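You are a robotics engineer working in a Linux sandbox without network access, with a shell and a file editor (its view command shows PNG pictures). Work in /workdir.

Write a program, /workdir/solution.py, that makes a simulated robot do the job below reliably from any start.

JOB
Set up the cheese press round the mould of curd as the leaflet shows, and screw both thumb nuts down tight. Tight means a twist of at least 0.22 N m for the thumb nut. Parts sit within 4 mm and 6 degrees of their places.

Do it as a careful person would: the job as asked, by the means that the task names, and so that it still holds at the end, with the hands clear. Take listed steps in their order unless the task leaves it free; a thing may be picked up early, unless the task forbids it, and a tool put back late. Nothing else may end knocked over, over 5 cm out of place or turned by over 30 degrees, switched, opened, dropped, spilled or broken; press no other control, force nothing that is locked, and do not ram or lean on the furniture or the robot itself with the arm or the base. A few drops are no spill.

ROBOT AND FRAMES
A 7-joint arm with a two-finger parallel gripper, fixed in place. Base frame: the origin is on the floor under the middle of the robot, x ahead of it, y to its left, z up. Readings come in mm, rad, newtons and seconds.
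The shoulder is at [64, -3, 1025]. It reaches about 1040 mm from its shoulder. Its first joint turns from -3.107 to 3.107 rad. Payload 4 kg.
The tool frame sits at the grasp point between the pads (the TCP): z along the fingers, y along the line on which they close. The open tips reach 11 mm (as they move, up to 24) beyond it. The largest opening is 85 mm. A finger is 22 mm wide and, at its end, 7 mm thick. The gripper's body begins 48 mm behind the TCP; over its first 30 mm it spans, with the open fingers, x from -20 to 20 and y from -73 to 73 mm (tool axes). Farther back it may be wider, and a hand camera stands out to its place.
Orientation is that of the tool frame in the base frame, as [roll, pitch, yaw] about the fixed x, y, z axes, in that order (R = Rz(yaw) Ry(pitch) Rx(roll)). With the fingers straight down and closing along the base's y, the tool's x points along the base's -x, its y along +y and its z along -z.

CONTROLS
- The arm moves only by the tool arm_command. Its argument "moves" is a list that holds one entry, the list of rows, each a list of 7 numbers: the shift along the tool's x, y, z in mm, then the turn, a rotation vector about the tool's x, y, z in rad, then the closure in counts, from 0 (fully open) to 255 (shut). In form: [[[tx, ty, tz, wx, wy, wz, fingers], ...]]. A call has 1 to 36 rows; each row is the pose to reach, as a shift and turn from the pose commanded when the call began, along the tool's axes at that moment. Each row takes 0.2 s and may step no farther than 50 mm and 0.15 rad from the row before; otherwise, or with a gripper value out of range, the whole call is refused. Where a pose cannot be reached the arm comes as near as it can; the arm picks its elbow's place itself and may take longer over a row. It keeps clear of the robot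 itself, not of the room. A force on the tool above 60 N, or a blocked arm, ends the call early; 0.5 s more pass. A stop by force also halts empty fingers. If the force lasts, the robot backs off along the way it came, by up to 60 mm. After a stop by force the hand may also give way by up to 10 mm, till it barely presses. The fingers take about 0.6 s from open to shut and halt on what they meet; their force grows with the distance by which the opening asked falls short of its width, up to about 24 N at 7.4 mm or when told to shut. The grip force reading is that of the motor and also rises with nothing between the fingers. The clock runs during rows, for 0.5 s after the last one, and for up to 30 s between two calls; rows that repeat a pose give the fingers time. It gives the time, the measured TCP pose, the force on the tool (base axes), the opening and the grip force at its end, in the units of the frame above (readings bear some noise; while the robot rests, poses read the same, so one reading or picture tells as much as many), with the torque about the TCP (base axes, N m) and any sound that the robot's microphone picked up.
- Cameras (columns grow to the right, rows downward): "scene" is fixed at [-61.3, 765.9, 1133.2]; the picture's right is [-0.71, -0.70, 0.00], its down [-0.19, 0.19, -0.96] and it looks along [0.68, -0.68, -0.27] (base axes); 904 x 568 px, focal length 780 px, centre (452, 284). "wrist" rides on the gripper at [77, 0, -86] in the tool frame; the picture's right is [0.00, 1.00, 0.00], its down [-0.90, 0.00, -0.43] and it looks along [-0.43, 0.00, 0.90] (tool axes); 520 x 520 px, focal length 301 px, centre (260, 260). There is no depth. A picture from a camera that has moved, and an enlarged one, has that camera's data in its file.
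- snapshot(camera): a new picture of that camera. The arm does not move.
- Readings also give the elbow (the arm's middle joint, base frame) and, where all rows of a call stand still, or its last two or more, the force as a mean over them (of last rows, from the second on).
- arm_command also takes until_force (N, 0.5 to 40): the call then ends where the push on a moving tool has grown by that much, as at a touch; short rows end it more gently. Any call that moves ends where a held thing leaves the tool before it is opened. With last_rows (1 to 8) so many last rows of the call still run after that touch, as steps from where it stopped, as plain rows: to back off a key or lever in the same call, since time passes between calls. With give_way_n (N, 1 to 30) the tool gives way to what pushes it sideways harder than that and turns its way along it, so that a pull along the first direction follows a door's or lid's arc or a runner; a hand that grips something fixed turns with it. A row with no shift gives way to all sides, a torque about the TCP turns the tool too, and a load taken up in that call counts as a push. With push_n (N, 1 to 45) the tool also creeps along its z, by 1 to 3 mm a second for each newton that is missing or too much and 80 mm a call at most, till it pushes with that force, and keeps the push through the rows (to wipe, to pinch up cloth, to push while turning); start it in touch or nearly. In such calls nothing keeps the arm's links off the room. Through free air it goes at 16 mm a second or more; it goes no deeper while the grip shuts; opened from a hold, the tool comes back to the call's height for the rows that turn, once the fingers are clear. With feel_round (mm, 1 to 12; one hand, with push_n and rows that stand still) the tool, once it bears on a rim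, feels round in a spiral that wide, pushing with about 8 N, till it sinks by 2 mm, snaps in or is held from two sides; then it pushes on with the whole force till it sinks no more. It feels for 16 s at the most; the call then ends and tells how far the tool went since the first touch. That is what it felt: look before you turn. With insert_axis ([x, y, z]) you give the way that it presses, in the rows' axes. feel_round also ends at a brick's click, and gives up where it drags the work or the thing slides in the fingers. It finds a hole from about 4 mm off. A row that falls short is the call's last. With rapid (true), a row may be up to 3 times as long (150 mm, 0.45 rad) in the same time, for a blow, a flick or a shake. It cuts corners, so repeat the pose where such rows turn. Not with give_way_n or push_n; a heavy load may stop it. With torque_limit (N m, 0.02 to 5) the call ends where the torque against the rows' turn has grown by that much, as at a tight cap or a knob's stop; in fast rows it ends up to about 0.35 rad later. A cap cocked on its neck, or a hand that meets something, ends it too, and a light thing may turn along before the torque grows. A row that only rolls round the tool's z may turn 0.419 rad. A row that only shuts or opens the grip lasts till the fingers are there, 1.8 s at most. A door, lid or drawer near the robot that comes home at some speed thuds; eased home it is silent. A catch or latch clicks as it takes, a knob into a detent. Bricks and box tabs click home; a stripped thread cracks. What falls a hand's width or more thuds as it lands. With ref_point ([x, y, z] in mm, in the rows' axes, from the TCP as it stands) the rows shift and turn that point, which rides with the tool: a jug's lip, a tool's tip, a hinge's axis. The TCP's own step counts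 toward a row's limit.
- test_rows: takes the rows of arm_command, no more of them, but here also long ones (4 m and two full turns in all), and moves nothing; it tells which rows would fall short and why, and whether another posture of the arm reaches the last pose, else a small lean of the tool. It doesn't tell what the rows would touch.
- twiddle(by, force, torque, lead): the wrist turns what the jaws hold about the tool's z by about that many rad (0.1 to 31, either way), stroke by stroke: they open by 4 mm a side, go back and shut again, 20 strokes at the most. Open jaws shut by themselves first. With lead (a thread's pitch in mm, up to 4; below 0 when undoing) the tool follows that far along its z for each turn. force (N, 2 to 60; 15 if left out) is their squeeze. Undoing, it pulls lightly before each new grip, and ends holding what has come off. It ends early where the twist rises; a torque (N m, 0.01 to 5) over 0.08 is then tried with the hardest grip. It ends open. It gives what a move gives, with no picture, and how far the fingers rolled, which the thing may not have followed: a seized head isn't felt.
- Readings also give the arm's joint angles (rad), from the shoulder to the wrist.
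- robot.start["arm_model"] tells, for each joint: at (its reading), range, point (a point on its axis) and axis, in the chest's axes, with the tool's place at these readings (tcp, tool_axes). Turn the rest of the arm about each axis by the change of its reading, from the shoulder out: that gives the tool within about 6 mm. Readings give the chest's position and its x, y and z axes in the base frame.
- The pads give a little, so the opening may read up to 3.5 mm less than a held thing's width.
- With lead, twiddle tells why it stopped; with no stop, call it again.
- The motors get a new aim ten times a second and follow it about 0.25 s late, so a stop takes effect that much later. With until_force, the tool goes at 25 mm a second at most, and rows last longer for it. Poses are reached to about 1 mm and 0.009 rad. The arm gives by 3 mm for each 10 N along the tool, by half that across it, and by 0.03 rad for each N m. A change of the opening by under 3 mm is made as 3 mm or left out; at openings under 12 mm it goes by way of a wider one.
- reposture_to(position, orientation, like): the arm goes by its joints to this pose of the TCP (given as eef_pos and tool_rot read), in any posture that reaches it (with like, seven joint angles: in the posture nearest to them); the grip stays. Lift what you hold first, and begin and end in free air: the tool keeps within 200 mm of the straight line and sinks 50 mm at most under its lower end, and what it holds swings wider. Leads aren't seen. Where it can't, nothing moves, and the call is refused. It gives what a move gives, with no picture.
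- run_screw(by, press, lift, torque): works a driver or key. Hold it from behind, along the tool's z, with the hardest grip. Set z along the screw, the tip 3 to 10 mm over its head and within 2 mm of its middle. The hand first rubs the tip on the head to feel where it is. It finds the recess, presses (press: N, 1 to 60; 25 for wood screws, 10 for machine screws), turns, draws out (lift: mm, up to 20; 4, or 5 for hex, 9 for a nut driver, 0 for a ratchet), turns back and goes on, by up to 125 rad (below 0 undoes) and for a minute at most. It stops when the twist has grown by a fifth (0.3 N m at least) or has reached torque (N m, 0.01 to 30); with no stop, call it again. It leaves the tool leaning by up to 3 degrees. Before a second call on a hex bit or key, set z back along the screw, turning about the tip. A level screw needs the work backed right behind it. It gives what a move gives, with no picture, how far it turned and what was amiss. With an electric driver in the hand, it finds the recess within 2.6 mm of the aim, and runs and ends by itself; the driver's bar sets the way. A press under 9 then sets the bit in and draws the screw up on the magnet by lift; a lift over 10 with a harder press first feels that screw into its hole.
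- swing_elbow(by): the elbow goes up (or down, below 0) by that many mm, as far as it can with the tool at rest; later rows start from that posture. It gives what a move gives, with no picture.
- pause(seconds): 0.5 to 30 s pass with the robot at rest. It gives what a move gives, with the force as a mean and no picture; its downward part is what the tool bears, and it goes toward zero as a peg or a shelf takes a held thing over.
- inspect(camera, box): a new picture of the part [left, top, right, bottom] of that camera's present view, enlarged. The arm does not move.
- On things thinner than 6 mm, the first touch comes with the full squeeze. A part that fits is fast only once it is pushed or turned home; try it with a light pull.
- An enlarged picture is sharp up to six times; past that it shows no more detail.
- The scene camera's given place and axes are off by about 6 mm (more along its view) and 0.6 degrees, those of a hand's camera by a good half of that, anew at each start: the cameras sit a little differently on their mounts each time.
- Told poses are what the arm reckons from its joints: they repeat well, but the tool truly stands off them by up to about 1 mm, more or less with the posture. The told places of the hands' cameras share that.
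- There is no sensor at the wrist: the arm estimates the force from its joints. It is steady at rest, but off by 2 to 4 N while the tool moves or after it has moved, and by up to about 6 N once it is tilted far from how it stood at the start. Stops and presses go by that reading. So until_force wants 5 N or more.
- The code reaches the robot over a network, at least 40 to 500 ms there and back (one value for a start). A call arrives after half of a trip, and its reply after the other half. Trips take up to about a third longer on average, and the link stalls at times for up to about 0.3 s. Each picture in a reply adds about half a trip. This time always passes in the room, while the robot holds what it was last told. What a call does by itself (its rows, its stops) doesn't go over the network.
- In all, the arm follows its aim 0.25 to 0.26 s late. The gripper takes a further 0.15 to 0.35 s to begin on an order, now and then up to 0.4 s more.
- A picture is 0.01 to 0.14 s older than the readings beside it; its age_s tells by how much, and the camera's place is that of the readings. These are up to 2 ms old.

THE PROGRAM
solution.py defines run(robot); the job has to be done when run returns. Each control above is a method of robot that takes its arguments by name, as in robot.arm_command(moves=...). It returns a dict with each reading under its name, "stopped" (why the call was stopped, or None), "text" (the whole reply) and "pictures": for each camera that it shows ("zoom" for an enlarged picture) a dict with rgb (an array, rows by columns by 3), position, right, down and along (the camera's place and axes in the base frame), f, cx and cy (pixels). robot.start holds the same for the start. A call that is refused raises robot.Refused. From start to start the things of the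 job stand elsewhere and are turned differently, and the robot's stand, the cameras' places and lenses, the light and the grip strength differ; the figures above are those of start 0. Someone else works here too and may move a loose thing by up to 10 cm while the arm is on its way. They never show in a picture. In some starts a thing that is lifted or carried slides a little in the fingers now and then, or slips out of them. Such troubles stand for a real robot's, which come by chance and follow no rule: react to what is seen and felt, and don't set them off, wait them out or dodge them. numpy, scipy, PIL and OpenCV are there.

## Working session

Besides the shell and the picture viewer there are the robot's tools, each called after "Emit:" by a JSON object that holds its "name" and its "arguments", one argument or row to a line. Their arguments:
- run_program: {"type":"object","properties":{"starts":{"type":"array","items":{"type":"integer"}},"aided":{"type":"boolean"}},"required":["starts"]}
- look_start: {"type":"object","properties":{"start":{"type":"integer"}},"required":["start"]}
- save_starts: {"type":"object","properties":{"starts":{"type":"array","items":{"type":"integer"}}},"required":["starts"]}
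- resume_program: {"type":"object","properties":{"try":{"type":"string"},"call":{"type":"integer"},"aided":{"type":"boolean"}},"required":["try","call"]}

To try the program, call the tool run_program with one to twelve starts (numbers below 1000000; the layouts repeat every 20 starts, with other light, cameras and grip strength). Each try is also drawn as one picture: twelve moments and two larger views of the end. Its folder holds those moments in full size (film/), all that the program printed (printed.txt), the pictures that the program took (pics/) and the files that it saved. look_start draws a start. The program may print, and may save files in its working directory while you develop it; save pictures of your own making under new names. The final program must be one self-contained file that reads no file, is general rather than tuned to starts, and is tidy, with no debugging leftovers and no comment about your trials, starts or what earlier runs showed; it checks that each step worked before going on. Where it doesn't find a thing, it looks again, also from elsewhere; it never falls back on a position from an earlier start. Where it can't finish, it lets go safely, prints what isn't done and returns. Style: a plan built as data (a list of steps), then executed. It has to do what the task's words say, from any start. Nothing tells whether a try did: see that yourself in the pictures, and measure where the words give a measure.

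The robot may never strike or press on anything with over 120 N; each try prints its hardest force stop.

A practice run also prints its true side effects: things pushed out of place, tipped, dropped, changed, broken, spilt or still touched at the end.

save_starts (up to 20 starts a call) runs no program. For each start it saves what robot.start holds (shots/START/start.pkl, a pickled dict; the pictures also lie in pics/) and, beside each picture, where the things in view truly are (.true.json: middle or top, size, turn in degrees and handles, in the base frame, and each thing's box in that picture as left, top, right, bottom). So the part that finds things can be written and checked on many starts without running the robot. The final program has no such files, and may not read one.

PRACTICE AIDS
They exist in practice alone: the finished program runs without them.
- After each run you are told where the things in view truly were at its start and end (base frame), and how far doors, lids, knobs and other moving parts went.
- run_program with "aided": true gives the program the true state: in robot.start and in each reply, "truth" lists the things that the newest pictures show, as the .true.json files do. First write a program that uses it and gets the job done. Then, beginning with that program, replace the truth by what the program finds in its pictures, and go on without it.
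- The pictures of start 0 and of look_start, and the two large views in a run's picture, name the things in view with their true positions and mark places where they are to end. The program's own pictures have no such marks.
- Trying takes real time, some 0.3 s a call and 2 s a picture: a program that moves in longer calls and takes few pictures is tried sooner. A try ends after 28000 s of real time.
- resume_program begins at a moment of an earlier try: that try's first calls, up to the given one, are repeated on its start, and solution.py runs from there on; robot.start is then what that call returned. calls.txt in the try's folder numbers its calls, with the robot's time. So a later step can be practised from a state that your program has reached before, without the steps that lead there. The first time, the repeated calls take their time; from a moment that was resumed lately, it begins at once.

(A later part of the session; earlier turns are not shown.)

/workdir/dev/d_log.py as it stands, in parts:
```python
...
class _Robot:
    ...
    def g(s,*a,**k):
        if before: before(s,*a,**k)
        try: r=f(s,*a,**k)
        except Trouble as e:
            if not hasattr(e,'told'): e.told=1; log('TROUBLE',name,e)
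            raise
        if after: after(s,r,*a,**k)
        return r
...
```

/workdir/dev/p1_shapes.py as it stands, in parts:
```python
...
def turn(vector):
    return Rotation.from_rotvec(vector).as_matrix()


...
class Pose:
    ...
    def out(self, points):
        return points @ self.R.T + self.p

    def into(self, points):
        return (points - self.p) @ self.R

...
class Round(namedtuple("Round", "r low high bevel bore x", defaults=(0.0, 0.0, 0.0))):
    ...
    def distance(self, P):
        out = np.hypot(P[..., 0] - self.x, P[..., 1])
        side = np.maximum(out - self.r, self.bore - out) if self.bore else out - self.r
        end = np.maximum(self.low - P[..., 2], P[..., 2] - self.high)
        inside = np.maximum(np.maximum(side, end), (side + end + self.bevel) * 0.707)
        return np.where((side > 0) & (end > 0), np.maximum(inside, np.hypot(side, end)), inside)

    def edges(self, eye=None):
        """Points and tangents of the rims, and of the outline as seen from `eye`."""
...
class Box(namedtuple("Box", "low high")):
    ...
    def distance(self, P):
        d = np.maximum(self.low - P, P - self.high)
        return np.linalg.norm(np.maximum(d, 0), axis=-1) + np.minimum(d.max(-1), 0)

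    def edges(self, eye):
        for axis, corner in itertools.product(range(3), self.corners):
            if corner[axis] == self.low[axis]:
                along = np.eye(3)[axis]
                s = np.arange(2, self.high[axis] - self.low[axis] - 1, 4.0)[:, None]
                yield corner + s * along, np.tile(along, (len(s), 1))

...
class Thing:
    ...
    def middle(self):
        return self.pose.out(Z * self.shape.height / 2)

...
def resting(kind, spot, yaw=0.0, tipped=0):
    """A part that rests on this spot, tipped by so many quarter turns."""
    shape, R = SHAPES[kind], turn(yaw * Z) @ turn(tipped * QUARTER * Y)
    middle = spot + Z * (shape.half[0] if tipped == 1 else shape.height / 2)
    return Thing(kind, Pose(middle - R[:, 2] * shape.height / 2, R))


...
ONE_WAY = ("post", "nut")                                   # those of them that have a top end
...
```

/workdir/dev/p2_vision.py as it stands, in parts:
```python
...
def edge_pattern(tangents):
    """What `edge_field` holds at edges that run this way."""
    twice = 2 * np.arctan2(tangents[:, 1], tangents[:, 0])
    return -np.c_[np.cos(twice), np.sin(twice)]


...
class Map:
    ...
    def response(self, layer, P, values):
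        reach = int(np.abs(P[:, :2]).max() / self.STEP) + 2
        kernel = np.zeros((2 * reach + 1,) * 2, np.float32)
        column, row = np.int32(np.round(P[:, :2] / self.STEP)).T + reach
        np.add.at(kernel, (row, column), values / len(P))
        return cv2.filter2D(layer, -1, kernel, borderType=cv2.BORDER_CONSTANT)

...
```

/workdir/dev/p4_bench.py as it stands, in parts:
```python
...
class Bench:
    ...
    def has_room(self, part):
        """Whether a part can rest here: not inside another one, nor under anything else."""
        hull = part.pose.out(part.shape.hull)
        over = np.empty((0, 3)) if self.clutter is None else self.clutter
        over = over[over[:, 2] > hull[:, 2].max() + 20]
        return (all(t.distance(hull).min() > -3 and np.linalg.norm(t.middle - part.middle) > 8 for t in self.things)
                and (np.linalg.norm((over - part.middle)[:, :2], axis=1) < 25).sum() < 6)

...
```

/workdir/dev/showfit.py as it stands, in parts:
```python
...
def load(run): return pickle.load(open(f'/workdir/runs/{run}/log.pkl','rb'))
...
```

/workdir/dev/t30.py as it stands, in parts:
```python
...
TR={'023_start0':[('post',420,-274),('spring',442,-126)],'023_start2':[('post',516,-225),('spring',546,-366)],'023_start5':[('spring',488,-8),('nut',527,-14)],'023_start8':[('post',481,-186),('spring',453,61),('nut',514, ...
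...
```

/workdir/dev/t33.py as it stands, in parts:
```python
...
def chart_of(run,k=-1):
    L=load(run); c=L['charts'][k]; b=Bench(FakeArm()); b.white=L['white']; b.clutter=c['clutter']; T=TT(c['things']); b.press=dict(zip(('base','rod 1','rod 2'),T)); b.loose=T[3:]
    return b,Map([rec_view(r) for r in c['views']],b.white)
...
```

```bash
cd /workdir/dev && cat p5_steps.py
```

```text
# ---------------------------------------------------------------- the work

# How a part is held: the opening to come with, its width, the heights on the part between
# which the pads bear, and how far from the part's axis they do.
Grip = namedtuple("Grip", "opening width low high offset", defaults=(0.0,))
GRIPS = {
    "pan": Grip(14, 3, 10.2, 18, 59),
    "mould": Grip(16, 4, 53, 72, 43.5),
    "follower": Grip(32, 18, 11, 26),
    "block": Grip(52, 40, 22, 40),
    "dark bar": Grip(44, 34, 2.5, 18),
    "post": Grip(32, 18, 62, 85),
    "seat": Grip(40, 28, 2.5, 10),
    "spring": Grip(32, 18, 14, 36),
    "pale bar": Grip(42, 34, 2.5, 16),
    "nut": Grip(48, 35, 8, 20),
}
LEANS = (0.0, 0.1, -0.1, 0.18, 0.25, 0.33, 0.42, -0.18, -0.25)
TURNING_LEANS = (-0.55, -0.47, 1.02, 1.1)           # from these the hand can swing by a quarter turn
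HOVER = 85.0                # height over the grip from which a part is looked at
SIGHT = 35.0                # height over the first touch from which its place is looked at
TOUCH = 7.0                 # force at which a move ends, in N
PITCH = 1.25                # of the rods' thread
ATTEMPTS = 5                # at each step
TIGHT = 0.35                # twist to which the nuts are turned, in N m
# Shifts and turns with which a part is tried that did not go in at once.
NUDGES = [(0, 0, 0), (0, 0, 0), (0.9, 0, 0), (-0.9, 0, 0), (0, 0.9, 0), (0, -0.9, 0), (0, 0, 0.009), (0, 0, -0.009),
          (1.8, 0, 0), (-1.8, 0, 0), (0, 1.8, 0), (0, -1.8, 0)]


def grip_pose(kind, lean, side=0):
    """The pose of the tool in the frame of an upright part."""
    grip, R = GRIPS[kind], attitude(0, lean)
    middle = (grip.low + grip.high) / 2
    beyond = (middle - grip.low - 11 * abs(np.sin(lean))) / np.cos(lean)
    return Pose(side * grip.offset * Y + middle * Z + (beyond - fingertip(grip.width)) * R[:, 2], R)


def fallen_grip_pose(kind, lean, tipped):
    """The pose of the tool in the frame of a fallen part: as deep as the table allows, before and after."""
    shape, R = SHAPES[kind], attitude(0, lean - np.copysign(tipped * QUARTER, lean))
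    tip = middle = Z * (shape.solids[0].low + shape.solids[0].high) / 2
    for down in (X, -X, Z, -Z):
        if R[:, 2] @ down > 0.42:
            depth = min(((shape.hull - middle) @ down).max() - 2.5, 15)
            tip = tip + (depth - 11 * abs(R[:, 0] @ down)) * down
    return Pose(tip - fingertip(GRIPS[kind].width) * R[:, 2], R)


def best_spin(part, grip, above, obstacles):
    """The cost of a grip at its best turn about the part's axis, and that turn."""
    options = [(np.inf, 0.0)]
    for angle in np.arange(0, 2 * np.pi, np.pi if part.has_yaw else np.pi / 12):
        tool = part.pose.spun(angle) @ grip
        spare = min(spare_reach(tool), spare_reach(tool.shifted(above * Z)))
        if spare > 0 and abs(roll_of(tool)) < 2.4 and tool.out(WRIST_CORNERS)[:, 2].min() > TABLE + 10:
            fingers, wrist = np.split(gaps(tool, GRIPS[part.kind].opening, obstacles), [-len(WRIST_BOXES)])
            crowding = np.exp(-fingers / 4).sum() + 4 * np.exp(-wrist / 8).sum()
            if min(*fingers, *wrist) > -0.5:
                options.append((crowding + 0.5 * np.exp(-spare / 15) + 0.05 * roll_of(tool) ** 2, angle))
    return min(options)


def ways_to_take(part, leans, obstacles):
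    """The grips for which there is room where the part is, as (cost, grip, spin)."""
    ways, tipped = [], part.pose.tipped
    for lean, side in itertools.product(leans, (1, -1) if GRIPS[part.kind].offset else (0,)):
        grip = fallen_grip_pose(part.kind, lean, tipped) if tipped else grip_pose(part.kind, lean, side)
        cost, spin = best_spin(part, grip, HOVER, obstacles)
        ways.append((cost + abs(lean) * (6 if side else 1), grip, spin))
    return [way for way in ways if way[0] < np.inf]


def plan_grip(ways, goal, above, obstacles):
    """Of the ways to take a part, the one that also serves best at its goal: (grip, spin, spin there)."""
    options = [(np.inf, None)]
    for cost, grip, spin in ways:
        goal_cost, goal_spin = best_spin(goal, grip, above, obstacles)
        options.append((cost + goal_cost, (grip, spin, goal_spin)))
    return min(options, key=lambda option: option[0])[1]


class Fitter:
    """Takes parts up, puts them in place and screws the nuts down."""

    def __init__(self, robot):
        self.arm = Arm(robot)
        self.bench = Bench(self.arm)
        self.origin = None                      # where the held part was taken from

    def confirm(self, view, part, reach):
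        """Fits a loose part to a close picture, and checks that it is still there."""
        if not convincing(part.kind, self.bench.locate([view], part, reach), 0.5):
            self.bench.loose.remove(part)
            raise Trouble(f"the {part.kind} is not where it was seen")

    def pick(self, part, grip, spin):
        arm, bench, size = self.arm, self.bench, GRIPS[part.kind]
        part.pose = part.pose.spun(spin)
        arm.fingers(size.opening)
        bench.travel((part.pose @ grip).shifted(HOVER * Z))
        view = arm.look()
        self.confirm(view, part, 6)
        for other in bench.loose:
            rating = bench.rate([view], other)
            if np.linalg.norm(other.middle - part.middle) < 200 and rating.seen > 0.3 and rating.edges < 0.12:
                raise Trouble(f"the {other.kind} has been moved")
        arm.move((part.pose @ grip).shifted(HOVER * Z))
        if arm.move(part.pose @ grip, 5, TOUCH):
            raise Trouble(f"the fingers met something at the {part.kind}")
        self.confirm(arm.look(part.middle, part.shape.radius + 8), part, 3)
        if np.linalg.norm((part.pose @ grip).p - arm.tool.p) > 1:
            arm.move(part.pose @ grip)
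        arm.fingers(0)
        if not max(size.width - 4, 1.5) < arm.width < size.width + 3:
            arm.fingers(size.opening)
            raise Trouble(f"the fingers missed the {part.kind}")
        ideal, seen = grip.inverse(), arm.tool.inverse() @ part.pose
        bench.hold = Pose(np.array([seen.p[0], ideal.p[1], seen.p[2]]), ideal.R)
        bench.held, arm.held_width, self.origin = part, arm.width, part.pose
        bench.loose.remove(part)
        arm.rise(8)

    def let_go(self, rise):
        """Eases off, opens the fingers and lifts them away."""
        arm = self.arm
        if arm.tool.p[2] > arm.aim.p[2] + 1.2:
            arm.move(Pose(at_height(arm.aim.p, arm.tool.p[2] - 0.3), arm.aim.R))
        arm.fingers(GRIPS[self.bench.held.kind].opening)
        self.bench.held = None
        arm.rise(rise)

    def set_down(self, pose):
        """Stands the held part on the table."""
        part, tool = self.bench.held, pose @ self.bench.hold.inverse()
        self.bench.travel(tool.shifted(8 * Z))
        self.arm.move(within_reach(tool.shifted(-2 * Z)), 1.5, TOUCH)
        self.let_go(40)
        part.pose = pose
        self.bench.loose.append(part)

    def relocate(self, part, leans, tipped, serves=bool):
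        """Moves a part to the nearest free spot that `serves` accepts. Returns whether there was one."""
        obstacles = self.bench.obstacles(without=part)
        ways = ways_to_take(part, leans, obstacles)
        for spot in self.bench.free_spots(part, tipped) if ways else []:
            plan = plan_grip(ways, spot, 45, obstacles)
            if plan and serves(spot):
                self.pick(part, *plan[:2])
                self.arm.rise(40)
                self.set_down(spot.pose.spun(plan[2]))
                return True
        return False

    def stand_up(self, part):
        """Stands a fallen part up by quarter turns, first moving it to where there is room, if need be."""
        bench, obstacles = self.bench, self.bench.obstacles(without=part)
        for _ in range(6):
            tipped = part.pose.tipped
            if not tipped:
                return
            if not (self.relocate(part, TURNING_LEANS, tipped - 1)
                    or self.relocate(part, LEANS, tipped, lambda spot: ways_to_take(spot, TURNING_LEANS, obstacles))):
                break
            bench.retreat()
            bench.loose.remove(part)
            if not bench.examine(part):
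                break
            bench.loose.append(part)
        raise Trouble(f"the {part.kind} could not be stood up")

    def guides_of(self, step):
        """Copies of the things that guide the step's part, in groups of one kind."""
        things = [Thing(t.kind, t.pose) for t in map(self.bench.press.get, step.guides)]
        return [list(group) for _, group in itertools.groupby(things, lambda t: t.kind)]

    def goal_of(self, step, guides):
        """Where the step's part is to end: as near the middle of the press as its guides let it."""
        press = self.bench.press
        middle = np.mean([np.mean([t.pose.p for t in group], 0) for group in guides], 0)
        inward = at_height(press["base"].pose.p - middle, 0)
        middle = middle + unit(inward) * min(np.linalg.norm(inward), step.play)
        return Pose(at_height(middle, press[step.support].pose.p[2] + step.rise), press["base"].pose.R)

    def measure_hold(self):
        """Measures how the part sits in the fingers. Returns the picture and how far the part had slid."""
        arm, bench, part = self.arm, self.bench, self.bench.held
        part.pose = before = arm.tool @ bench.hold
        view = arm.look(part.pose.p - 10 * Z, part.shape.radius + 32)
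        doubt = [12, 2.5, 6, 0.12, 0.1, 0] if GRIPS[part.kind].offset else [6, 1.5, 6, 0.01, 0.1, 0.003]
        bench.fit([view], [part], doubt, arm.tool @ HERE.shifted(15 * Z))
        if bench.rate([view], part).edges < 0.4:
            raise Trouble(f"the {part.kind} sits badly in the fingers")
        bench.hold = arm.tool.inverse() @ part.pose
        return view, (part.pose.out(part.shape.hull) - before.out(part.shape.hull))[:, 2].max()

    def measure_goal(self, step):
        """Measures the held part and its guides from one pose of the hand, and returns the part's place."""
        arm, bench, part = self.arm, self.bench, self.bench.held
        view, _ = self.measure_hold()
        bench.fit([view], list(bench.press.values()), [4, 4, 0, 0, 0, 0])
        base_shows = bench.rate([view], bench.press["base"]).edges > 0.4
        others = [part, *(t for name, t in bench.press.items() if name not in step.guides)]
        guides = self.guides_of(step)
        for k, group in enumerate(self.guides_of(step)):
            if not part.shape.round:
                tops = [t.pose.out(t.shape.height * Z) for t in group]
                view = arm.look(max(tops, key=lambda top: top @ arm.tool.R[:, 0]), 30)
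            fit([view], group, others, [1.5, 1.5, 0, 0, 0, 0])
            if max(rate([view], guide, others, bench.white).edges for guide in group) > 0.35:
                guides[k] = group
            elif not base_shows:
                raise Trouble(f"the place of the {part.kind} is not where it was seen")
        return self.goal_of(step, guides)

    def sight(self, step, spin):
        """Holds the part over its place, a little aside where it would hide it, and measures."""
        goal = self.goal_of(step, self.guides_of(step)).spun(spin)
        tool = (goal @ self.bench.hold.inverse()).shifted((step.entry + SIGHT) * Z)
        if not self.bench.held.shape.round:
            tool = tool.shifted(-35 * goal.R[:, 1] * np.sign(goal.R[:, 1] @ direction(azimuth(goal.p))))
        elif "rod" in step.guides[0]:
            tool = tool.shifted(-20 * direction(heading_of(tool)))
        self.bench.travel(tool)
        return self.measure_goal(step)

    def lower(self, step, goal):
        """Lowers the held part from just over its place. Returns whether it went all the way."""
        arm, bench, part = self.arm, self.bench, self.bench.held
        tool = goal @ bench.hold.inverse()
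        if gaps(tool, arm.width, bench.obstacles()).min() < -1.5:
            raise Trouble(f"the {part.kind} sits badly in the fingers")
        arm.move(tool.shifted((step.entry + 8) * Z), 10)
        if step.entry > 20:
            if arm.move(tool.shifted((step.entry - 7) * Z), 1.0, TOUCH):
                return False
            if not part.shape.round and self.measure_hold()[1] > 3.5:
                return False
        near = tool.shifted(min(step.entry + 6, 12) * Z)
        arm.follow(line(arm.aim, near, 4) + line(near, tool.shifted(step.end * Z), 1.2), TOUCH)
        return arm.tool.p[2] - tool.p[2] < min(step.entry / 2 + 1, 4)

    def insert(self, step, spin):
        """Brings the held part into its place, trying round it where it does not go in at once."""
        arm, bench = self.arm, self.bench
        for x, y, yaw in NUDGES:
            goal = self.sight(step, spin)
            if self.lower(step, goal.shifted(goal.R @ [x, y, 0]).spun(spin + yaw)):
                return goal
            lift = goal.p[2] + step.entry + 10 - (arm.aim @ bench.hold).p[2]
            if arm.move(within_reach(arm.aim.shifted(lift * Z)), 3, TOUCH):
                return goal                     # its guides hold it already
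        raise Trouble(f"the {step.name} does not go into its place")

    def take(self, step):
        """Takes up a part for this step. Returns the turn with which it is to go in."""
        bench, goal = self.bench, Thing(step.kind, self.goal_of(step, self.guides_of(step)))
        parts = [t for t in bench.loose if t.kind == step.kind]
        if not parts:
            raise Trouble(f"the {step.name} was not found")
        part = min(parts, key=lambda t: (t.pose.tipped, np.linalg.norm(t.middle - goal.middle)))
        self.stand_up(part)
        obstacles = bench.obstacles(without=part)

        def plan_from(spot):
            return plan_grip(ways_to_take(spot, LEANS, obstacles), goal, step.entry + 9, obstacles)

        plan = plan_from(part) or self.relocate(part, LEANS, 0, plan_from) and plan_from(part)
        if not plan:
            raise Trouble(f"the {step.name} cannot be reached")
        self.pick(part, *plan[:2])
        return plan[2]

    def put(self, step):
        """Puts one part in place and checks that it is there."""
        bench, spin = self.bench, self.take(step)
        part = bench.held
        part.pose = self.insert(step, spin)
        self.let_go(max(step.entry + 10, 35))
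        bench.press[step.name] = part
        view, others = bench.view_press(), [t for t in bench.things if t is not part]
        seen = Thing(part.kind, part.pose)
        fit([view], [seen], others, [2, 2, 8, 0.06, 0.06, 0])
        if rate([view], seen, others, bench.white).edges < 0.3 or not -10 < seen.pose.p[2] - part.pose.p[2] < 6:
            del bench.press[step.name]
            bench.loose.append(seen)
            raise Trouble(f"the {step.name} did not stay in its place")

    def nut_heights(self, names):
        view, heights = self.bench.view_press(), {}
        for name in names:
            nut = self.bench.press[name]
            self.bench.fit([view], [nut], [0, 0, 6, 0, 0, 0])
            heights[name] = nut.pose.p[2]
        return heights

    def turn_nut(self, nut):
        """Turns a nut down by a few turns. Returns whether it has stopped at the full twist."""
        arm, bench = self.arm, self.bench
        upright = Pose(nut.pose.p, turn(azimuth(nut.pose.p) * Z))
        grips = (grip_pose("nut", lean) for lean in np.arange(0, 0.2, 0.01))
        grip = next((g for g in grips if spare_reach(upright @ g) > 0), None)
        if grip is None:
            raise Trouble("a nut cannot be reached")
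        arm.fingers(GRIPS["nut"].opening)
        bench.travel(within_reach((upright @ grip).shifted(45 * Z)))
        view = arm.look(nut.middle, 40)
        bench.fit([view], [nut], [5, 5, 0, 0, 0, 0])
        if bench.rate([view], nut).edges < 0.35:
            raise Trouble("a nut is not on its rod")
        tool = Pose(nut.pose.p, upright.R) @ grip
        arm.move(within_reach(tool.shifted(16 * Z)), 10)
        if arm.move(tool, 3, TOUCH):
            raise Trouble("the fingers met something at a nut")
        reply = arm.robot.twiddle(by=15.0, lead=PITCH, torque=TIGHT)
        arm.take_up(reply)
        arm.opening = arm.width
        stop = reply["stopped"] or ""
        tight = "rose to the torque" in stop or any(float(x) >= 0.3 for x in re.findall(r"about ([\d.]+) N m", stop))
        if tight:                               # a last stroke, as a new grip can ease the nut off its seat
            arm.unwind()
            arm.fingers(0)
            arm.roll(0.65, 0.07)
            arm.fingers(GRIPS["nut"].opening)
        arm.rise(45)
        arm.unwind()
        return tight

    def tighten(self, step):
        """Screws the nuts down by turns, till each has twice in a row stood the full twist."""
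        seat = self.bench.press[step.support].pose.p[2] + step.rise
        stops = dict.fromkeys(step.nuts, 0)
        for _ in range(20):
            heights = self.nut_heights(step.nuts)
            if min(stops.values()) >= 2:
                break
            name = min(step.nuts, key=lambda nut: (stops[nut], -heights[nut]))
            stops[name] = stops[name] + 1 if self.turn_nut(self.bench.press[name]) else 0
        if min(stops.values()) < 2 or max(heights.values()) > seat + 3:
            raise Trouble("the nuts are not down tight")

    def free_hand(self):
        """Puts back what is held and takes the hand out of the way."""
        if self.bench.held and self.arm.held_width:
            self.set_down(self.origin)
        self.bench.held = None
        self.bench.retreat()


# A part goes `rise` over the foot of its support, centred on its guides to within `play`. It
# first meets them `entry` over that place, and is let go at a touch or else at `end` over it.
Put = namedtuple("Put", "name kind guides support rise entry play end", defaults=(0.0, -4.0))
Tighten = namedtuple("Tighten", "name nuts support rise")
PLAN = [
    Put("pan", "pan", ["base"], "base", 26, 6),
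    Put("mould", "mould", ["pan"], "pan", 4, 5, play=0.5),
    Put("follower", "follower", ["mould"], "mould", 49, 23, play=1.0),
    Put("block", "block", ["follower"], "follower", 8, 18, play=0.3),
    Put("dark bar", "dark bar", ["rod 1", "rod 2"], "block", 40, 90),
    Put("post", "post", ["dark bar"], "dark bar", 8, 10),
    Put("seat 1", "seat", ["rod 1"], "dark bar", 18, 72, end=1.2),
    Put("seat 2", "seat", ["rod 2"], "dark bar", 18, 72, end=1.0),
    Put("spring 1", "spring", ["rod 1"], "seat 1", 10, 62, end=1.2),
    Put("spring 2", "spring", ["rod 2"], "seat 2", 10, 62, end=1.2),
    Put("pale bar", "pale bar", ["rod 1", "rod 2", "post"], "spring 1", 36, 28),
    Put("nut 1", "nut", ["rod 1"], "rod 1", 176, 4),
    Put("nut 2", "nut", ["rod 2"], "rod 2", 176, 4),
    Tighten("tightening of the nuts", ["nut 1", "nut 2"], "pale bar", 16),
]


def run(robot):
    fitter, steps, failures = Fitter(robot), list(PLAN), 0
    while steps and failures < ATTEMPTS:
        step = steps[0]
        try:
            if failures or not fitter.bench.press:
                fitter.free_hand()
                fitter.bench.survey()
            (fitter.put if isinstance(step, Put) else fitter.tighten)(step)
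            steps, failures = steps[1:], 0
        except (Trouble, robot.Refused) as trouble:
            print(f"{step.name}: {trouble}")
            failures += 1
    with suppress(Trouble, robot.Refused):
        fitter.free_hand()
    if steps:
        print("Not done:", ", ".join(step.name for step in steps))
    else:
        print("The press is set up and both nuts are tight.")
```

```bash
cd /workdir/dev && cat d_log.py d_tumble.py sm.py t30.py t35.py core.py edit.py tl.sh; ls /workdir; ls /workdir/tries 2>/dev/null | tail -30
```

```text
# ======== development logging (not part of the final program)
import pickle,time,traceback,sys
_L=open('log.txt','w'); _J=open('joints.txt','w'); _S=dict(arm=None,n=0,truth={},fits=[],step='')
np.set_printoptions(precision=1,suppress=True,linewidth=200,floatmode='fixed')
def log(*a):
    arm=_S['arm']; print(f"[{arm.reply['time_s'] if arm else 0:6.1f} c{_S['n']}]",*a,file=_L,flush=True)
class _Robot:
    def __init__(s,r): s._r=r; s.start=r.start; s.Refused=r.Refused
    def __getattr__(s,name):
        def call(**k):
            d=getattr(s._r,name)(**k); _S['n']+=1
            if name in('arm_command','twiddle','reposture_to'): print(_S['n'],name,_S['step'],d['eef_pos'],d['joint angles'],d['wrist_force'],d['grip_width'],file=_J,flush=True)
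            if name=='reposture_to' or 'out of reach' in d['text']: log('  ',name,d['joint angles'],[l for l in d['text'].split('\n') if 'out of reach' in l])
            if d.get('truth'): _S['truth']=d['truth']; _S['all'].update({(x['name'],*np.round(np.array(x['centre'])/15)):x for x in d['truth']})
            if name=='twiddle': log('twiddle',k,d['fingers rolled'],d.get('strokes'),d['stopped'],d['eef_pos'],d['wrist_force'],d['joint angles'][6])
            elif d.get('stopped'): log('  stop',d['stopped'][:70],d['eef_pos'],'F',d['wrist_force'],'w',d['grip_width'])
            for l in d['text'].split('\n'):
                if 'sound' in l or 'hear' in l: log('  SOUND',l[:100])
            return d
        return call
_TK={'base':'press base','post':'post','pan':'pan','mould':'mould','follower':'disc','block':'block','dark bar':'dark','pale bar':'pale','seat':'seat','spring':'coil','nut':'nut'}
def _true(t):
    c=[x for x in _S['truth'] if _TK.get(t.kind,'??') in x['name']]
    if not c: return ''
    x=min(c,key=lambda x:np.linalg.norm(x['centre']-t.middle)); d=t.middle-x['centre']
    return f"err{d if t.kind!='base' else d[:2]} tilt{x['tilt']}"
_fit=fit
def _who():
    k=2
    while sys._getframe(k).f_code.co_name in('fit','locate','<dictcomp>'): k+=1
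    return sys._getframe(k).f_code.co_name
def _vrec(v): return dict(cam=(v.camera.p,v.camera.R),tool=(v.tool.p,v.tool.R),w=_S['arm'].width,f=v.f,c=v.centre,jpg=cv2.imencode('.jpg',v.rgb,[1,96])[1])
_S.update(charts=[],exams=[])
_Map=Map.__init__
def _mi(s,views,white):
    _Map(s,views,white)
    if len(views)>1 and _S['fitter'].bench.clutter is not None:
        b=_S['fitter'].bench; _S['charts'].append(dict(views=[_vrec(v) for v in views],truth=dict(_S['all']),things=[(t.kind,t.pose.p,t.pose.R) for t in b.things],clutter=b.clutter,call=_S['n']))
Map.__init__=_mi; _S['all']={}
_loc=Bench.locate
def _locate(s,views,part,reach,level=True):
    before=(part.kind,part.pose.p,part.pose.R); r=_loc(s,views,part,reach,level)
    if _who()=='examine':
        _S['exams'].append(dict(views=[_vrec(v) for v in views],before=before,after=[(part.kind,part.pose.p,part.pose.R)],others=[(t.kind,t.pose.p,t.pose.R) for t in s.things],truth=_S['truth']))
        log(f"  exam#{len(_S['exams'])-1}",part.kind,'tipped',part.pose.tipped,'level' if level else 'free',part.middle,f'{r.edges:.2f}/{r.colour:.2f}/{r.seen:.2f}',f'stripes {stripes(views,part,s.white):.2f}' if part.kind=='post' else '',_true(part))
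    return r
Bench.locate=_locate
def fit(views,group,others,doubt,frame=None,**k):
    axes=frame.R if frame else np.eye(3)
    b=[t.pose for t in group]; rec=None
    if len(views)==1:
        v=views[0]; rec=dict(call=_S['n'],step=_S['step'],who=_who(),cam=(v.camera.p,v.camera.R),tool=(v.tool.p,v.tool.R),w=_S['arm'].width,f=v.f,c=v.centre,
            jpg=cv2.imencode('.jpg',v.rgb,[1,96])[1],group=[(t.kind,t.pose.p,t.pose.R) for t in group],others=[(t.kind,t.pose.p,t.pose.R) for t in others if t not in group],doubt=doubt,frame=frame and (frame.p,frame.R),truth=_S['truth'])
    _fit(views,group,others,doubt,frame,**k)
    if rec:
        rec['after']=[(t.kind,t.pose.p,t.pose.R) for t in group]; _S['fits'].append(rec); t=group[0]
        r=[rate(views,g,others,_S['fitter'].bench.white) for g in group[:2]]
        log(f"  fit#{len(_S['fits'])-1}",rec['who'],t.kind,'moved',(t.middle-b[0].out(Z*t.shape.height/2))@axes,'deg',np.degrees(Rotation.from_matrix(t.pose.R@b[0].R.T).as_rotvec()@axes),*[f'{x.edges:.2f}/{x.colour:.2f}/{x.seen:.2f}' for x in r],_true(t))
def _wrap(cls,name,before=None,after=None):
    f=getattr(cls,name)
    def g(s,*a,**k):
        if before: before(s,*a,**k)
        try: r=f(s,*a,**k)
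        except Trouble as e:
            if not hasattr(e,'told'): e.told=1; log('TROUBLE',name,e)
            raise
        if after: after(s,r,*a,**k)
        return r
    setattr(cls,name,g)
def _step(s,step): _S['step']=step.name; log('==',step.name); _dump()
def _dump():
    b=_S['fitter'].bench; a=_S['arm']
    pickle.dump(dict(fits=_S['fits'],charts=_S['charts'],exams=_S['exams'],white=b.white,clutter=b.clutter,seat=(a.camera_seat.p,a.camera_seat.R),things=[(t.kind,t.pose.p,t.pose.R) for t in b.things]),open('log.pkl','wb'))
_wrap(Fitter,'__init__',after=lambda s,r,*a:_S.update(arm=s.arm,fitter=s))
_wrap(Fitter,'put',_step); _wrap(Fitter,'tighten',_step)
_wrap(Fitter,'pick',lambda s,part,grip,spin:log('  grip lean',round(float(np.arcsin((part.pose.spun(spin)@grip).R[2,0])),2),'roll',round(roll_of(part.pose.spun(spin)@grip),1),'tipped',part.pose.tipped,'at',part.pose.p[:2]))
_wrap(Fitter,'set_down',lambda s,pose:log('  set down at',pose.p)); _wrap(Fitter,'lower',after=lambda s,r,*a:r or log('  BLOCKED'))
_wrap(Fitter,'insert',after=lambda s,r,step,spin:log('  IN dz',round((s.arm.tool@s.bench.hold).p[2]-r.p[2],1),'aim',round((s.arm.aim@s.bench.hold).p[2]-r.p[2],1),'xy',((s.arm.tool@s.bench.hold).p-r.p)[:2],'F',s.arm.reply['wrist_force'],'w',s.arm.width))
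_wrap(Fitter,'nut_heights',after=lambda s,r,*a:log('  heights',{k:round(float(v),1) for k,v in r.items()}))
_wrap(Bench,'survey',after=lambda s,r:log('survey',len(s.loose),'clutter',len(s.clutter),'missing',[k for k,n in KIT.items() if sum(t.kind==k for t in s.things)!=n]))
_run=run
def run(robot):
    t0=time.time()
    try: _run(_Robot(robot))
    except BaseException: log(traceback.format_exc()[-500:]); print(traceback.format_exc()[-60:])
    _dump(); log('real',round(time.time()-t0))


def _lay(f,part,hops):
    b=f.bench
    for n in range(hops):
        ob=b.obstacles(without=part); ways=[]
        for lean in (-0.55,1.02):
            g=fallen_grip_pose(part.kind,lean,2*n); c,s=best_spin(part,g,HOVER,ob)
            if c<np.inf: ways.append((c,g,s))
        for spot in b.free_spots(part,n+1) if ways else []:
            plan=plan_grip(ways,spot,45,ob)
            if plan:
                f.pick(part,*plan[:2]); f.arm.rise(40); f.set_down(spot.pose.spun(plan[2])); b.retreat(); break
        else: log('cannot lay',part.kind,n); return
def _run(robot):
    f=Fitter(robot); b=f.bench; f.free_hand(); b.survey()
    try: f.put(PLAN[0])
    except Trouble: f.free_hand(); b.survey()
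    rng=np.random.default_rng(int(abs(b.press['base'].pose.p[1])*10)); done=[]
    for kind in ('block','nut','spring','post'):
        _S['step']='lay '+kind; log('==','lay',kind)
        part=min((t for t in b.loose if t.kind==kind),key=lambda t:abs(t.middle[0]-560)); done.append(part)
        try:
            if kind in('nut','block'): _lay(f,part,1+(kind=='nut' and rng.random()<.7)); continue
            ob=b.obstacles(without=part); c,g,s=min(ways_to_take(part,(0,-.18,.18),ob),key=lambda w:w[0])
            f.pick(part,g,s); f.arm.rise(110)
            t=Pose(f.arm.aim.p,attitude(azimuth(f.arm.aim.p)+rng.uniform(-1.8,1.8),0.9)); t=within_reach(t)
            f.arm.move(t); f.arm.fingers(70); b.held=None; b.retreat()
        except Trouble as e: log('lay failed',e); f.free_hand()
    b.loose=[t for t in b.loose if t not in done]; _S['all']={}
    _S['step']='survey'; log('== survey'); b.survey()
    for x in _S['all'].values():
        if x.get('tilt',0)>3 and any(k in x['name'] for k in('block','coil','post','nut','seat')): log('TRUE',x['name'],x['centre'],x['tilt'],x.get('yaw'))
    for part in [t for t in b.loose if t.pose.tipped]:
        _S['step']='stand '+part.kind; log('==',_S['step'],part.pose.tipped,part.middle)
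        try: f.stand_up(part); log('STOOD',part.kind,_true(part))
        except Trouble as e: f.free_hand()
#!/usr/bin/env python3
"""compact summary of runs: sm.py 015 [starts]"""
import sys,glob,re
run=sys.argv[1]
dirs=sorted(glob.glob(f'/workdir/runs/{run}_start*'),key=lambda d:int(d.split('start')[1]))
if len(sys.argv)>2: dirs=[d for d in dirs if d.split('start')[1] in sys.argv[2:]]
for d in dirs:
    try: L=open(d+'/log.txt').read().split('\n')
    except FileNotFoundError: print(d,'no log'); continue
    out=[];step='';tw=[];rep=0;blocked={}
    for l in L:
        m=re.match(r'\[ *([\d.]+) c(\d+)\] *(.*)',l)
        if not m:
            if l.strip(): out.append('    '+l[:160])
            continue
        t,c,s=m.groups()
        if s.startswith('=='): step=s[3:]
        elif s.startswith('BLOCKED'): blocked[step]=blocked.get(step,0)+1
        elif s.startswith('reposture_to') and s.endswith('[]'): rep+=1
        elif s.startswith('twiddle'):
            x=re.search(r'\} ([-\d.]+) \S+ (.*?) \[',s); tw.append(f"{float(x[1]):.1f}"+('T' if 'rose to' in x[2] else '' if x[2]=='None' else '?'))
        elif s.startswith('stop') and 'as much as' in s: pass
        elif s.startswith('fit#'):
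            x=re.search(r'(fit#\d+) (\w+) (.*) moved \[(.*?)\] deg \[(.*?)\] ([\d.]+)/([\d.]+)',s)
            mv=[abs(float(v)) for v in x[4].split()]; dg=[abs(float(v)) for v in x[5].split()]
            if x[2]=='measure_hold' and (max(mv)>3.5 or max(dg)>3.5) or x[2]=='confirm' and (max(mv)>2.5 or float(x[6])<.5) or x[2]=='put' and (float(x[6])<.5 or max(mv)>4.5 or max(dg)>4.5) or x[2]=='follow_press' and max(mv)>2.5:
                out.append(f'  c{c} {step}: {s[:120]}')
        elif s.startswith(('IN dz','grip lean','heights','survey 13 ')): pass
        elif s.startswith('real'): out.append(f'  end {t}s c{c} {s}')
        else: out.append(f'  c{c} {step}: {s[:150]}')
    print(d.split('/')[-1],'blocked',blocked,'repost',rep,'tw',' '.join(tw)); print('\n'.join(out))
from t15 import *
TR={'023_start0':[('post',420,-274),('spring',442,-126)],'023_start2':[('post',516,-225),('spring',546,-366)],'023_start5':[('spring',488,-8),('nut',527,-14)],'023_start8':[('post',481,-186),('spring',453,61),('nut',514,-62)]}
def chart_of(run,k=-1):
    L=load(run); c=L['charts'][k]; b=Bench(FakeArm()); b.white=L['white']; b.clutter=c['clutter']; T=TT(c['things']); b.press=dict(zip(('base','rod 1','rod 2'),T)); b.loose=T[3:]
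    return b,Map([rec_view(r) for r in c['views']],b.white)
def crop(v,p,r=45,things=()):
    im=overlay(v,things,(),3) if things else cv2.resize(v.rgb[:,:,::-1].copy(),None,fx=3,fy=3,interpolation=cv2.INTER_CUBIC)
    c=np.int32(v.project(p)*3); h=int(r/v.pixel(p)*3); im=cv2.copyMakeBorder(im,h,h,h,h,0); return cv2.resize(im[c[1]:c[1]+2*h,c[0]:c[0]+2*h],(200,200))
if __name__=='__main__':
  ims=[]
  for run,l in TR.items():
    b,ch=chart_of(run)
    for kind,x,y in l:
        t0=time.time(); G=[g for g in ch.guesses(kind,40,1) if b.has_room(g)]; t1=time.time()-t0
        d=[np.hypot(g.middle[0]-x,g.middle[1]-y) for g in G]; k=int(np.argmin(d))
        R=[b.locate(ch.views,g,5) for g in G[:7]]; r=b.locate(ch.views,G[k],5)
        print(run,kind,'rank',k,'d %.0f'%d[k],'%.2f/%.2f'%r[:2],'others',['%.2f/%.2f'%q[:2] for q in R],'%.1fs'%t1)
        if kind!='post':
            p=np.array([x,y,749.]); V=sorted((v for v in ch.views if v.sees(p[None],[])[0]),key=lambda v:np.linalg.norm(v.project(p)-260))
            ims+=[crop(V[0],p),crop(V[min(1,len(V)-1)],p,things=[G[k]])]
  sheet(ims,'/workdir/v/f.png',6,200)
from t30 import *
ims=[]
for run,kind,x,y in(('024_start11','block',691,-155),('024_start8','block',691,-143),('024_start8','nut',514,-63),('024_start5','nut',531,-11)):
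    b,ch=chart_of(run); G=[g for g in ch.guesses(kind,40,1) if b.has_room(g)]; A=list(ch.guesses(kind,40,1))
    near=lambda G:[k for k,g in enumerate(G) if np.hypot(g.middle[0]-x,g.middle[1]-y)<15]
    out=[]
    for k in near(G):
        g=G[k]; d=g.middle[:2]-[x,y]; yaw=np.degrees(bearing(g.pose.R[:,2])); r=b.locate(ch.views,g,5); out.append((k,np.round(d).tolist(),round(yaw),'%.2f/%.2f'%r[:2],round(np.degrees(bearing(g.pose.R[:,2])))))
    print(run,kind,near(A),out)
    p=np.array([x,y,758.]); V=sorted((v for v in ch.views if v.sees(p[None],[])[0]),key=lambda v:np.linalg.norm(v.project(p)-260))
    ims+=[crop(v,p,things=[G[near(G)[0]]] if near(G) else []) for v in V[:2]]
sheet(ims,'/workdir/v/f.png',8,150)
import glob
for f in sorted(glob.glob('/workdir/dev/p[0-9]_*.py')): exec(compile(open(f).read(),f,'exec'))
import data,vis,pickle,time
from sheet import sheet
def mkview(c,w=85,tool=None,seat=HERE):
    R=np.array([c['right'],c['down'],c['along']]).T
    if tool is None:
        al=np.array([-.4305,0,.9026]); ri=np.array([0,1.,0]); M=Pose(np.array([76.7,0,-86.4]),np.array([ri,np.cross(al,ri),al]).T)
        tool=Pose(c['position'],R)@M.inverse()
    return View(c,tool,w,seat)
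NAMES={'dark':'dark bar','pale':'pale bar'}
def true_things(s):
    out=[]
    for k,v in data.truth(s).items():
        k=NAMES.get(k,k)
        if k in SHAPES:
            for t in v: out.append(Thing(k,Pose(at_height(t['centre'],740),turn(Z*np.radians(t['yaw'])))))
    return out
def overlay(v,things,others=(),scale=1,text=''):
    im=cv2.resize(v.rgb[:,:,::-1].copy(),None,fx=scale,fy=scale,interpolation=cv2.INTER_CUBIC)
    for t in things:
        P,T=v.edges_of([t],[*things,*others])
        for q in v.project(P): cv2.circle(im,tuple(np.int32((q*scale-.5)*16)),int(14*max(1,scale*.6)),(0,255,0),-1,cv2.LINE_AA,4)
    if text: cv2.putText(im,text,(3,18*scale),0,.6*scale,(0,255,255),scale)
    return im
np.set_printoptions(precision=2,suppress=True,linewidth=170)
def edit(f,*pairs):
    s=open(f).read()
    for a,b in pairs:
        assert a in s,a
        s=s.replace(a,b)
    open(f,'w').write(s)
def between(f,a,b,new):
    s=open(f).read(); i=s.index(a); j=s.index(b,i) if b else len(s); open(f,'w').write(s[:i]+new+s[j:])
for d in /workdir/runs/$1_start*; do echo "--- $d"; grep -v "fit#.*\(follow_press\|measure_goal\)" $d/log.txt | grep -v "as much as\|SOUND\|== lay\|tipped 0 at" | grep -v "reposture_to.*\[\]" | sed 's/^\[ *[0-9.]* //' | awk '/== survey/{s=1} /== pan/{p=1} /put pan/{print; p=0; next} {if(s||p||/TROUBLE|cannot/) print}' | sed -E 's/ +/ /g; s/moved //; s/deg \[0.0 0.0 0.0\] //; s/fit#[0-9]+ //; s/tipped /t/; s/level //' | cut -c1-130; done
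__pycache__
dev
pics
runs
shots
solution.py
start0
v
```

View /workdir/start0/pics/000_scene.png

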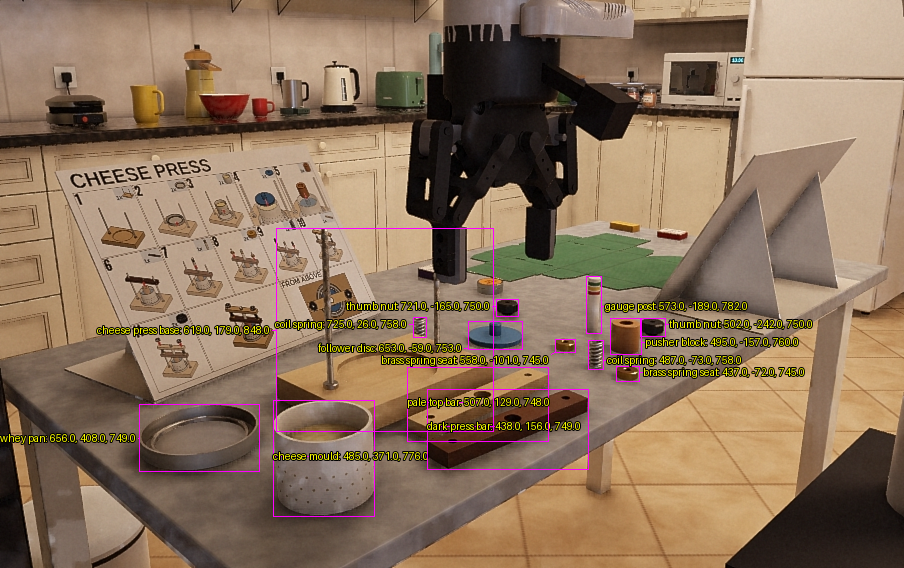

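```bash
cd /workdir/dev && cat t15.py sheet.py showfit.py; nproc; ls ../runs | awk -F_ '{print $1}' | uniq -c | tail -12
```

```text
from showfit import *
class FakeArm:
    pass
def bench_of(run,upto):
    L=load(run); f=Fitter.__new__(Fitter); f.arm=FakeArm(); b=f.bench=Bench(f.arm); T=TT(L['things']); b.clutter=L['clutter']; b.white=L['white']
    names=['base','rod 1','rod 2']+[s.name for s in PLAN[:upto]]
    b.press=dict(zip(names,T)); b.loose=T[len(names):]; return f,b,L
if __name__=='__main__':
  for run,n in(('012_start3',9),('012_start6',8)):
    f,b,L=bench_of(run,n); step=PLAN[n]; goal=f.goal_of(step); print(step.name,goal.p,[(t.kind,t.pose.p[:2]) for t in b.loose])
    for part in [t for t in b.loose if t.kind=='spring']:
      ob=b.obstacles(without=part)
      for lean in LEANS:
        g=grip_pose('spring',lean); print('  ',lean,f.best_spin('spring',part.pose,g,HOVER,ob),f.best_spin('spring',goal,g,69,ob),b.gaps(spun(goal,0)@g,32,ob).round())
  f,b,L=bench_of('012_start14',1); step=PLAN[1]; goal=f.goal_of(step); r=L['fits'][-1]; part=TT(r['after'])[0]
  g,s0,s1=f.plan_grip(part,goal,12); tool=(spun(goal,s1)@g).shifted(40*Z); print(tool.p,goal.p,heading_of(tool))
  load_=[Thing('mould',g.inverse())]; ob=b.obstacles()
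  for z in range(890,1150,20):
    t=within_reach(Pose(at_height(tool.p,z),tool.R)); print(z,t.p,b.gaps(t,5,ob,load_).round())
import sys,cv2,numpy as np
def sheet(paths,out,cols=3,w=520,label=True):
    ims=[]
    for p in paths:
        im=cv2.imread(p) if isinstance(p,str) else p
        im=cv2.resize(im,(w,int(im.shape[0]*w/im.shape[1])),interpolation=cv2.INTER_AREA)
        if label and isinstance(p,str): cv2.putText(im,p.split('/')[-1][:-4],(3,14),0,.5,(0,255,255),1)
        ims.append(im)
    rows=[]
    for i in range(0,len(ims),cols):
        r=ims[i:i+cols]; h=max(x.shape[0] for x in r)
        r=[np.pad(x,((0,h-x.shape[0]),(0,0),(0,0))) for x in r]
        r=np.hstack(r); rows.append(np.pad(r,((0,0),(0,cols*w-r.shape[1]),(0,0))))
    cv2.imwrite(out,np.vstack(rows))
if __name__=='__main__':
    sheet(sys.argv[4:],sys.argv[1],int(sys.argv[2]),int(sys.argv[3]))
import sys; sys.path.insert(0,'/workdir/dev')
from core import *
def rec_view(r):
    rgb=cv2.imdecode(r['jpg'],1); R=r['cam'][1]
    pic=dict(rgb=rgb,f=r['f'],cx=r['c'][0],cy=r['c'][1],position=r['cam'][0],right=R[:,0],down=R[:,1],along=R[:,2])
    return View(pic,Pose(*r['tool']),r['w'],HERE)
def TT(l): return [Thing(k,Pose(p,R)) for k,p,R in l]
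def load(run): return pickle.load(open(f'/workdir/runs/{run}/log.pkl','rb'))
if __name__=='__main__':
    ims=[]; w=int(sys.argv[2])
    for a in sys.argv[3:]:
        run,ns=a.split(':'); L=load(run)
        for n in ns.split(','):
            raw=n.endswith('r'); n=int(n.rstrip('r'))
            r=L['fits'][n]; v=rec_view(r)
            ims.append(overlay(v,[] if raw else TT(r['after']),TT(r['others']),text=f"{run} {n} {r['step']}"))
    sheet(ims,'/workdir/v/f.png',int(sys.argv[1]),w)
2
      1 013
      1 014
      5 015
      1 016
      1 017
      1 018
      1 019
      1 020
      1 021
     12 022
      4 023
      5 024
```

```bash
cd /workdir/dev && cat > t36.py <<'EOF'
from t30 import *
import glob,os
KN={'block':'block','coil':'spring','post':'post','nut':'nut','seat':'seat'}
def lying(run):
    L=load(run); c=L['charts'][-1]; out=[]
    if 'truth' not in c or not c['truth']: return [(k,x,y,None,90) for k,x,y in TR.get(run,[])]
    for x in c['truth'].values():
        for k,v in KN.items():
            if k in x['name'] and x.get('tilt',0)>30: out.append((v,*x['centre'],x['tilt']))
    return out
RUNS=[os.path.basename(d) for d in sorted(glob.glob('/workdir/runs/02[34]_start*'))]
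if __name__=='__main__':
  for run in RUNS:
    L=load(run); print(run,len(L['charts']),[(k,round(x),round(y),z and round(z),round(t)) for k,x,y,z,t in lying(run)])
EOF
python3 t36.py
```

```text
023_start0 2 [('post', 420, -274, 749, 90), ('spring', 442, -126, 749, 90), ('nut', 502, -243, 750, 180)]
023_start2 2 [('post', 516, -225, 749, 90), ('spring', 546, -366, 749, 90), ('nut', 518, -296, 750, 180)]
023_start5 2 [('spring', 488, -8, 749, 90), ('nut', 527, -14, 758, 90)]
023_start8 2 [('post', 481, -186, 749, 90), ('spring', 453, 61, 749, 90), ('nut', 514, -62, 758, 90)]
024_start11 2 [('post', 521, -296, 749, 90), ('block', 691, -155, 759, 90), ('spring', 533, -155, 749, 90), ('nut', 522, -65, 758, 90)]
024_start4 2 [('post', 577, -17, 749, 90), ('block', 500, -130, 760, 90), ('spring', 723, -616, 9, 90), ('nut', 538, 28, 757, 90)]
024_start5 2 [('post', 593, -40, 749, 90), ('block', 538, -158, 760, 90), ('spring', 490, 21, 749, 90), ('nut', 531, -11, 758, 90)]
024_start7 2 [('post', 698, -109, 749, 90), ('block', 526, -70, 760, 90), ('spring', 600, -52, 749, 90), ('nut', 582, 110, 758, 90)]
024_start8 2 [('post', 610, -203, 749, 90), ('block', 691, -143, 760, 90), ('spring', 473, 5, 749, 90), ('nut', 514, -63, 758, 90)]
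```

```bash
cd /workdir/dev && cat > t37.py <<'EOF'
from t36 import *
def guesses2(self,kind,count,tipped=0,floor=0.0,ring=0.0,pw=2,c0=0.1):
        model = resting(kind, 0 * Z, tipped=tipped)
        shape, pose, body = model.shape, model.pose, model.shape.solids[0]
        P, T = shape.edges(pose.into(1e4 * Z))
        P, T = pose.out(P), T @ pose.R.T
        height = max(pose.out(z * Z)[2] for z in (body.low, body.high)) if shape.round else shape.height
        rim = (P[:, 2] > height - 2.5) & ((P[:, 2] < height + 2.5) | (tipped == 1)) & (abs(T[:, 2]) < 0.7)
        skin = pose.out(shape.skin[shape.distance(shape.skin + pose.R[2]) > 0.5])
        key=(kind,tipped,floor)
        if key not in self.cache:
          layers = self.layers(model, floor + height)
          yaws = np.arange(0, np.pi * (1 + (kind in ONE_WAY)), max(0.052, 3 / shape.radius)) if model.has_yaw else [0.0]
          E=[];C=[]
          for yaw in yaws:
            R = turn(yaw * Z)
            pattern = edge_pattern(T[rim] @ R.T)
            E.append(np.maximum(sum(self.response(layers[..., k], P[rim] @ R.T, pattern[:, k]) for k in (0, 1)),0))
            C.append(self.response(layers[..., 2], skin @ R.T, 1.0))
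          a=np.linspace(0,6.28,40); S=self.response(layers[...,2],(shape.radius+14)*np.c_[np.cos(a),np.sin(a),0*a],1.0)
          self.cache[key]=np.array(E),np.array(C),S,yaws
        E,C,S,yaws=self.cache[key]
        sc=E**pw*(np.maximum(C-ring*S,0)+c0); best=sc.max(0); by=np.array(yaws)[sc.argmax(0)]
        top = (best > 1e-5) & (best == ndimage.maximum_filter(best, 15))
        peaks=zip(best[top], self.cells[top], by[top])
        for _, spot, yaw in sorted(peaks, key=lambda peak: -peak[0])[:count]:
            yield resting(kind, spot + floor * Z, yaw, tipped)
VAR=[(0,2,.1),(1,2,.1),(1,2,.02),(1,1,.02),(1.5,1,.01)]
if __name__=='__main__':
  for run in RUNS:
    b,ch=chart_of(run); ch.cache={}
    for kind,x,y,z,t in lying(run):
        if z<700: continue
        out=[]
        for ring,pw,c0 in VAR:
            G=[g for g in guesses2(ch,kind,60,round(t/90),0.,ring,pw,c0) if b.has_room(g)]
            d=[np.hypot(g.middle[0]-x,g.middle[1]-y) for g in G]; k=[i for i,q in enumerate(d) if q<14]
            out.append(f'{k[0]}({d[k[0]]:.0f})' if k else '-')
        print(run,kind,round(t),out,flush=True)
EOF
time python3 t37.py
```

```text
023_start0 post 90 ['0(4)', '-', '-', '-', '-']
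023_start0 spring 90 ['0(2)', '0(2)', '0(2)', '0(2)', '0(2)']
023_start0 nut 180 ['0(1)', '0(1)', '0(1)', '0(0)', '0(0)']
023_start2 post 90 ['0(0)', '-', '-', '-', '-']
023_start2 spring 90 ['0(2)', '0(2)', '0(2)', '0(2)', '0(2)']
023_start2 nut 180 ['0(2)', '0(2)', '0(2)', '0(2)', '0(2)']
023_start5 spring 90 ['0(2)', '0(2)', '0(2)', '0(2)', '0(2)']
023_start5 nut 90 ['3(2)', '0(2)', '0(2)', '0(2)', '0(2)']
023_start8 post 90 ['0(2)', '-', '-', '-', '-']
023_start8 spring 90 ['0(1)', '0(1)', '0(1)', '0(1)', '0(1)']
023_start8 nut 90 ['0(3)', '0(3)', '0(3)', '0(3)', '0(3)']
024_start11 post 90 ['0(3)', '10(3)', '22(3)', '-', '-']
024_start11 block 90 ['0(4)', '0(4)', '0(4)', '0(4)', '0(4)']
024_start11 spring 90 ['0(2)', '0(2)', '0(2)', '0(2)', '0(2)']
024_start11 nut 90 ['0(4)', '0(4)', '0(4)', '0(4)', '0(4)']
024_start4 post 90 ['0(3)', '5(3)', '-', '-', '-']
024_start4 block 90 ['0(2)', '0(2)', '0(2)', '0(2)', '0(2)']
024_start4 nut 90 ['2(6)', '0(6)', '0(6)', '0(6)', '0(6)']
024_start5 post 90 ['0(2)', '-', '-', '-', '-']
024_start5 block 90 ['0(1)', '0(1)', '0(1)', '0(1)', '0(1)']
024_start5 spring 90 ['0(2)', '0(2)', '0(2)', '0(2)', '0(2)']
024_start5 nut 90 ['17(3)', '2(3)', '2(3)', '0(3)', '0(3)']
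024_start7 post 90 ['0(0)', '4(0)', '15(0)', '-', '-']
024_start7 block 90 ['0(3)', '0(3)', '0(3)', '0(3)', '0(3)']
024_start7 spring 90 ['0(1)', '0(1)', '0(1)', '0(1)', '0(1)']
024_start7 nut 90 ['0(4)', '0(4)', '0(4)', '0(4)', '0(4)']
024_start8 post 90 ['0(4)', '20(4)', '-', '-', '-']
024_start8 block 90 ['0(4)', '0(4)', '0(4)', '0(4)', '0(4)']
024_start8 spring 90 ['0(0)', '0(0)', '0(0)', '0(0)', '0(0)']
024_start8 nut 90 ['15(4)', '4(4)', '4(4)', '0(4)', '0(4)']
real	1m38.529s
user	1m28.204s
sys	0m7.919s
```

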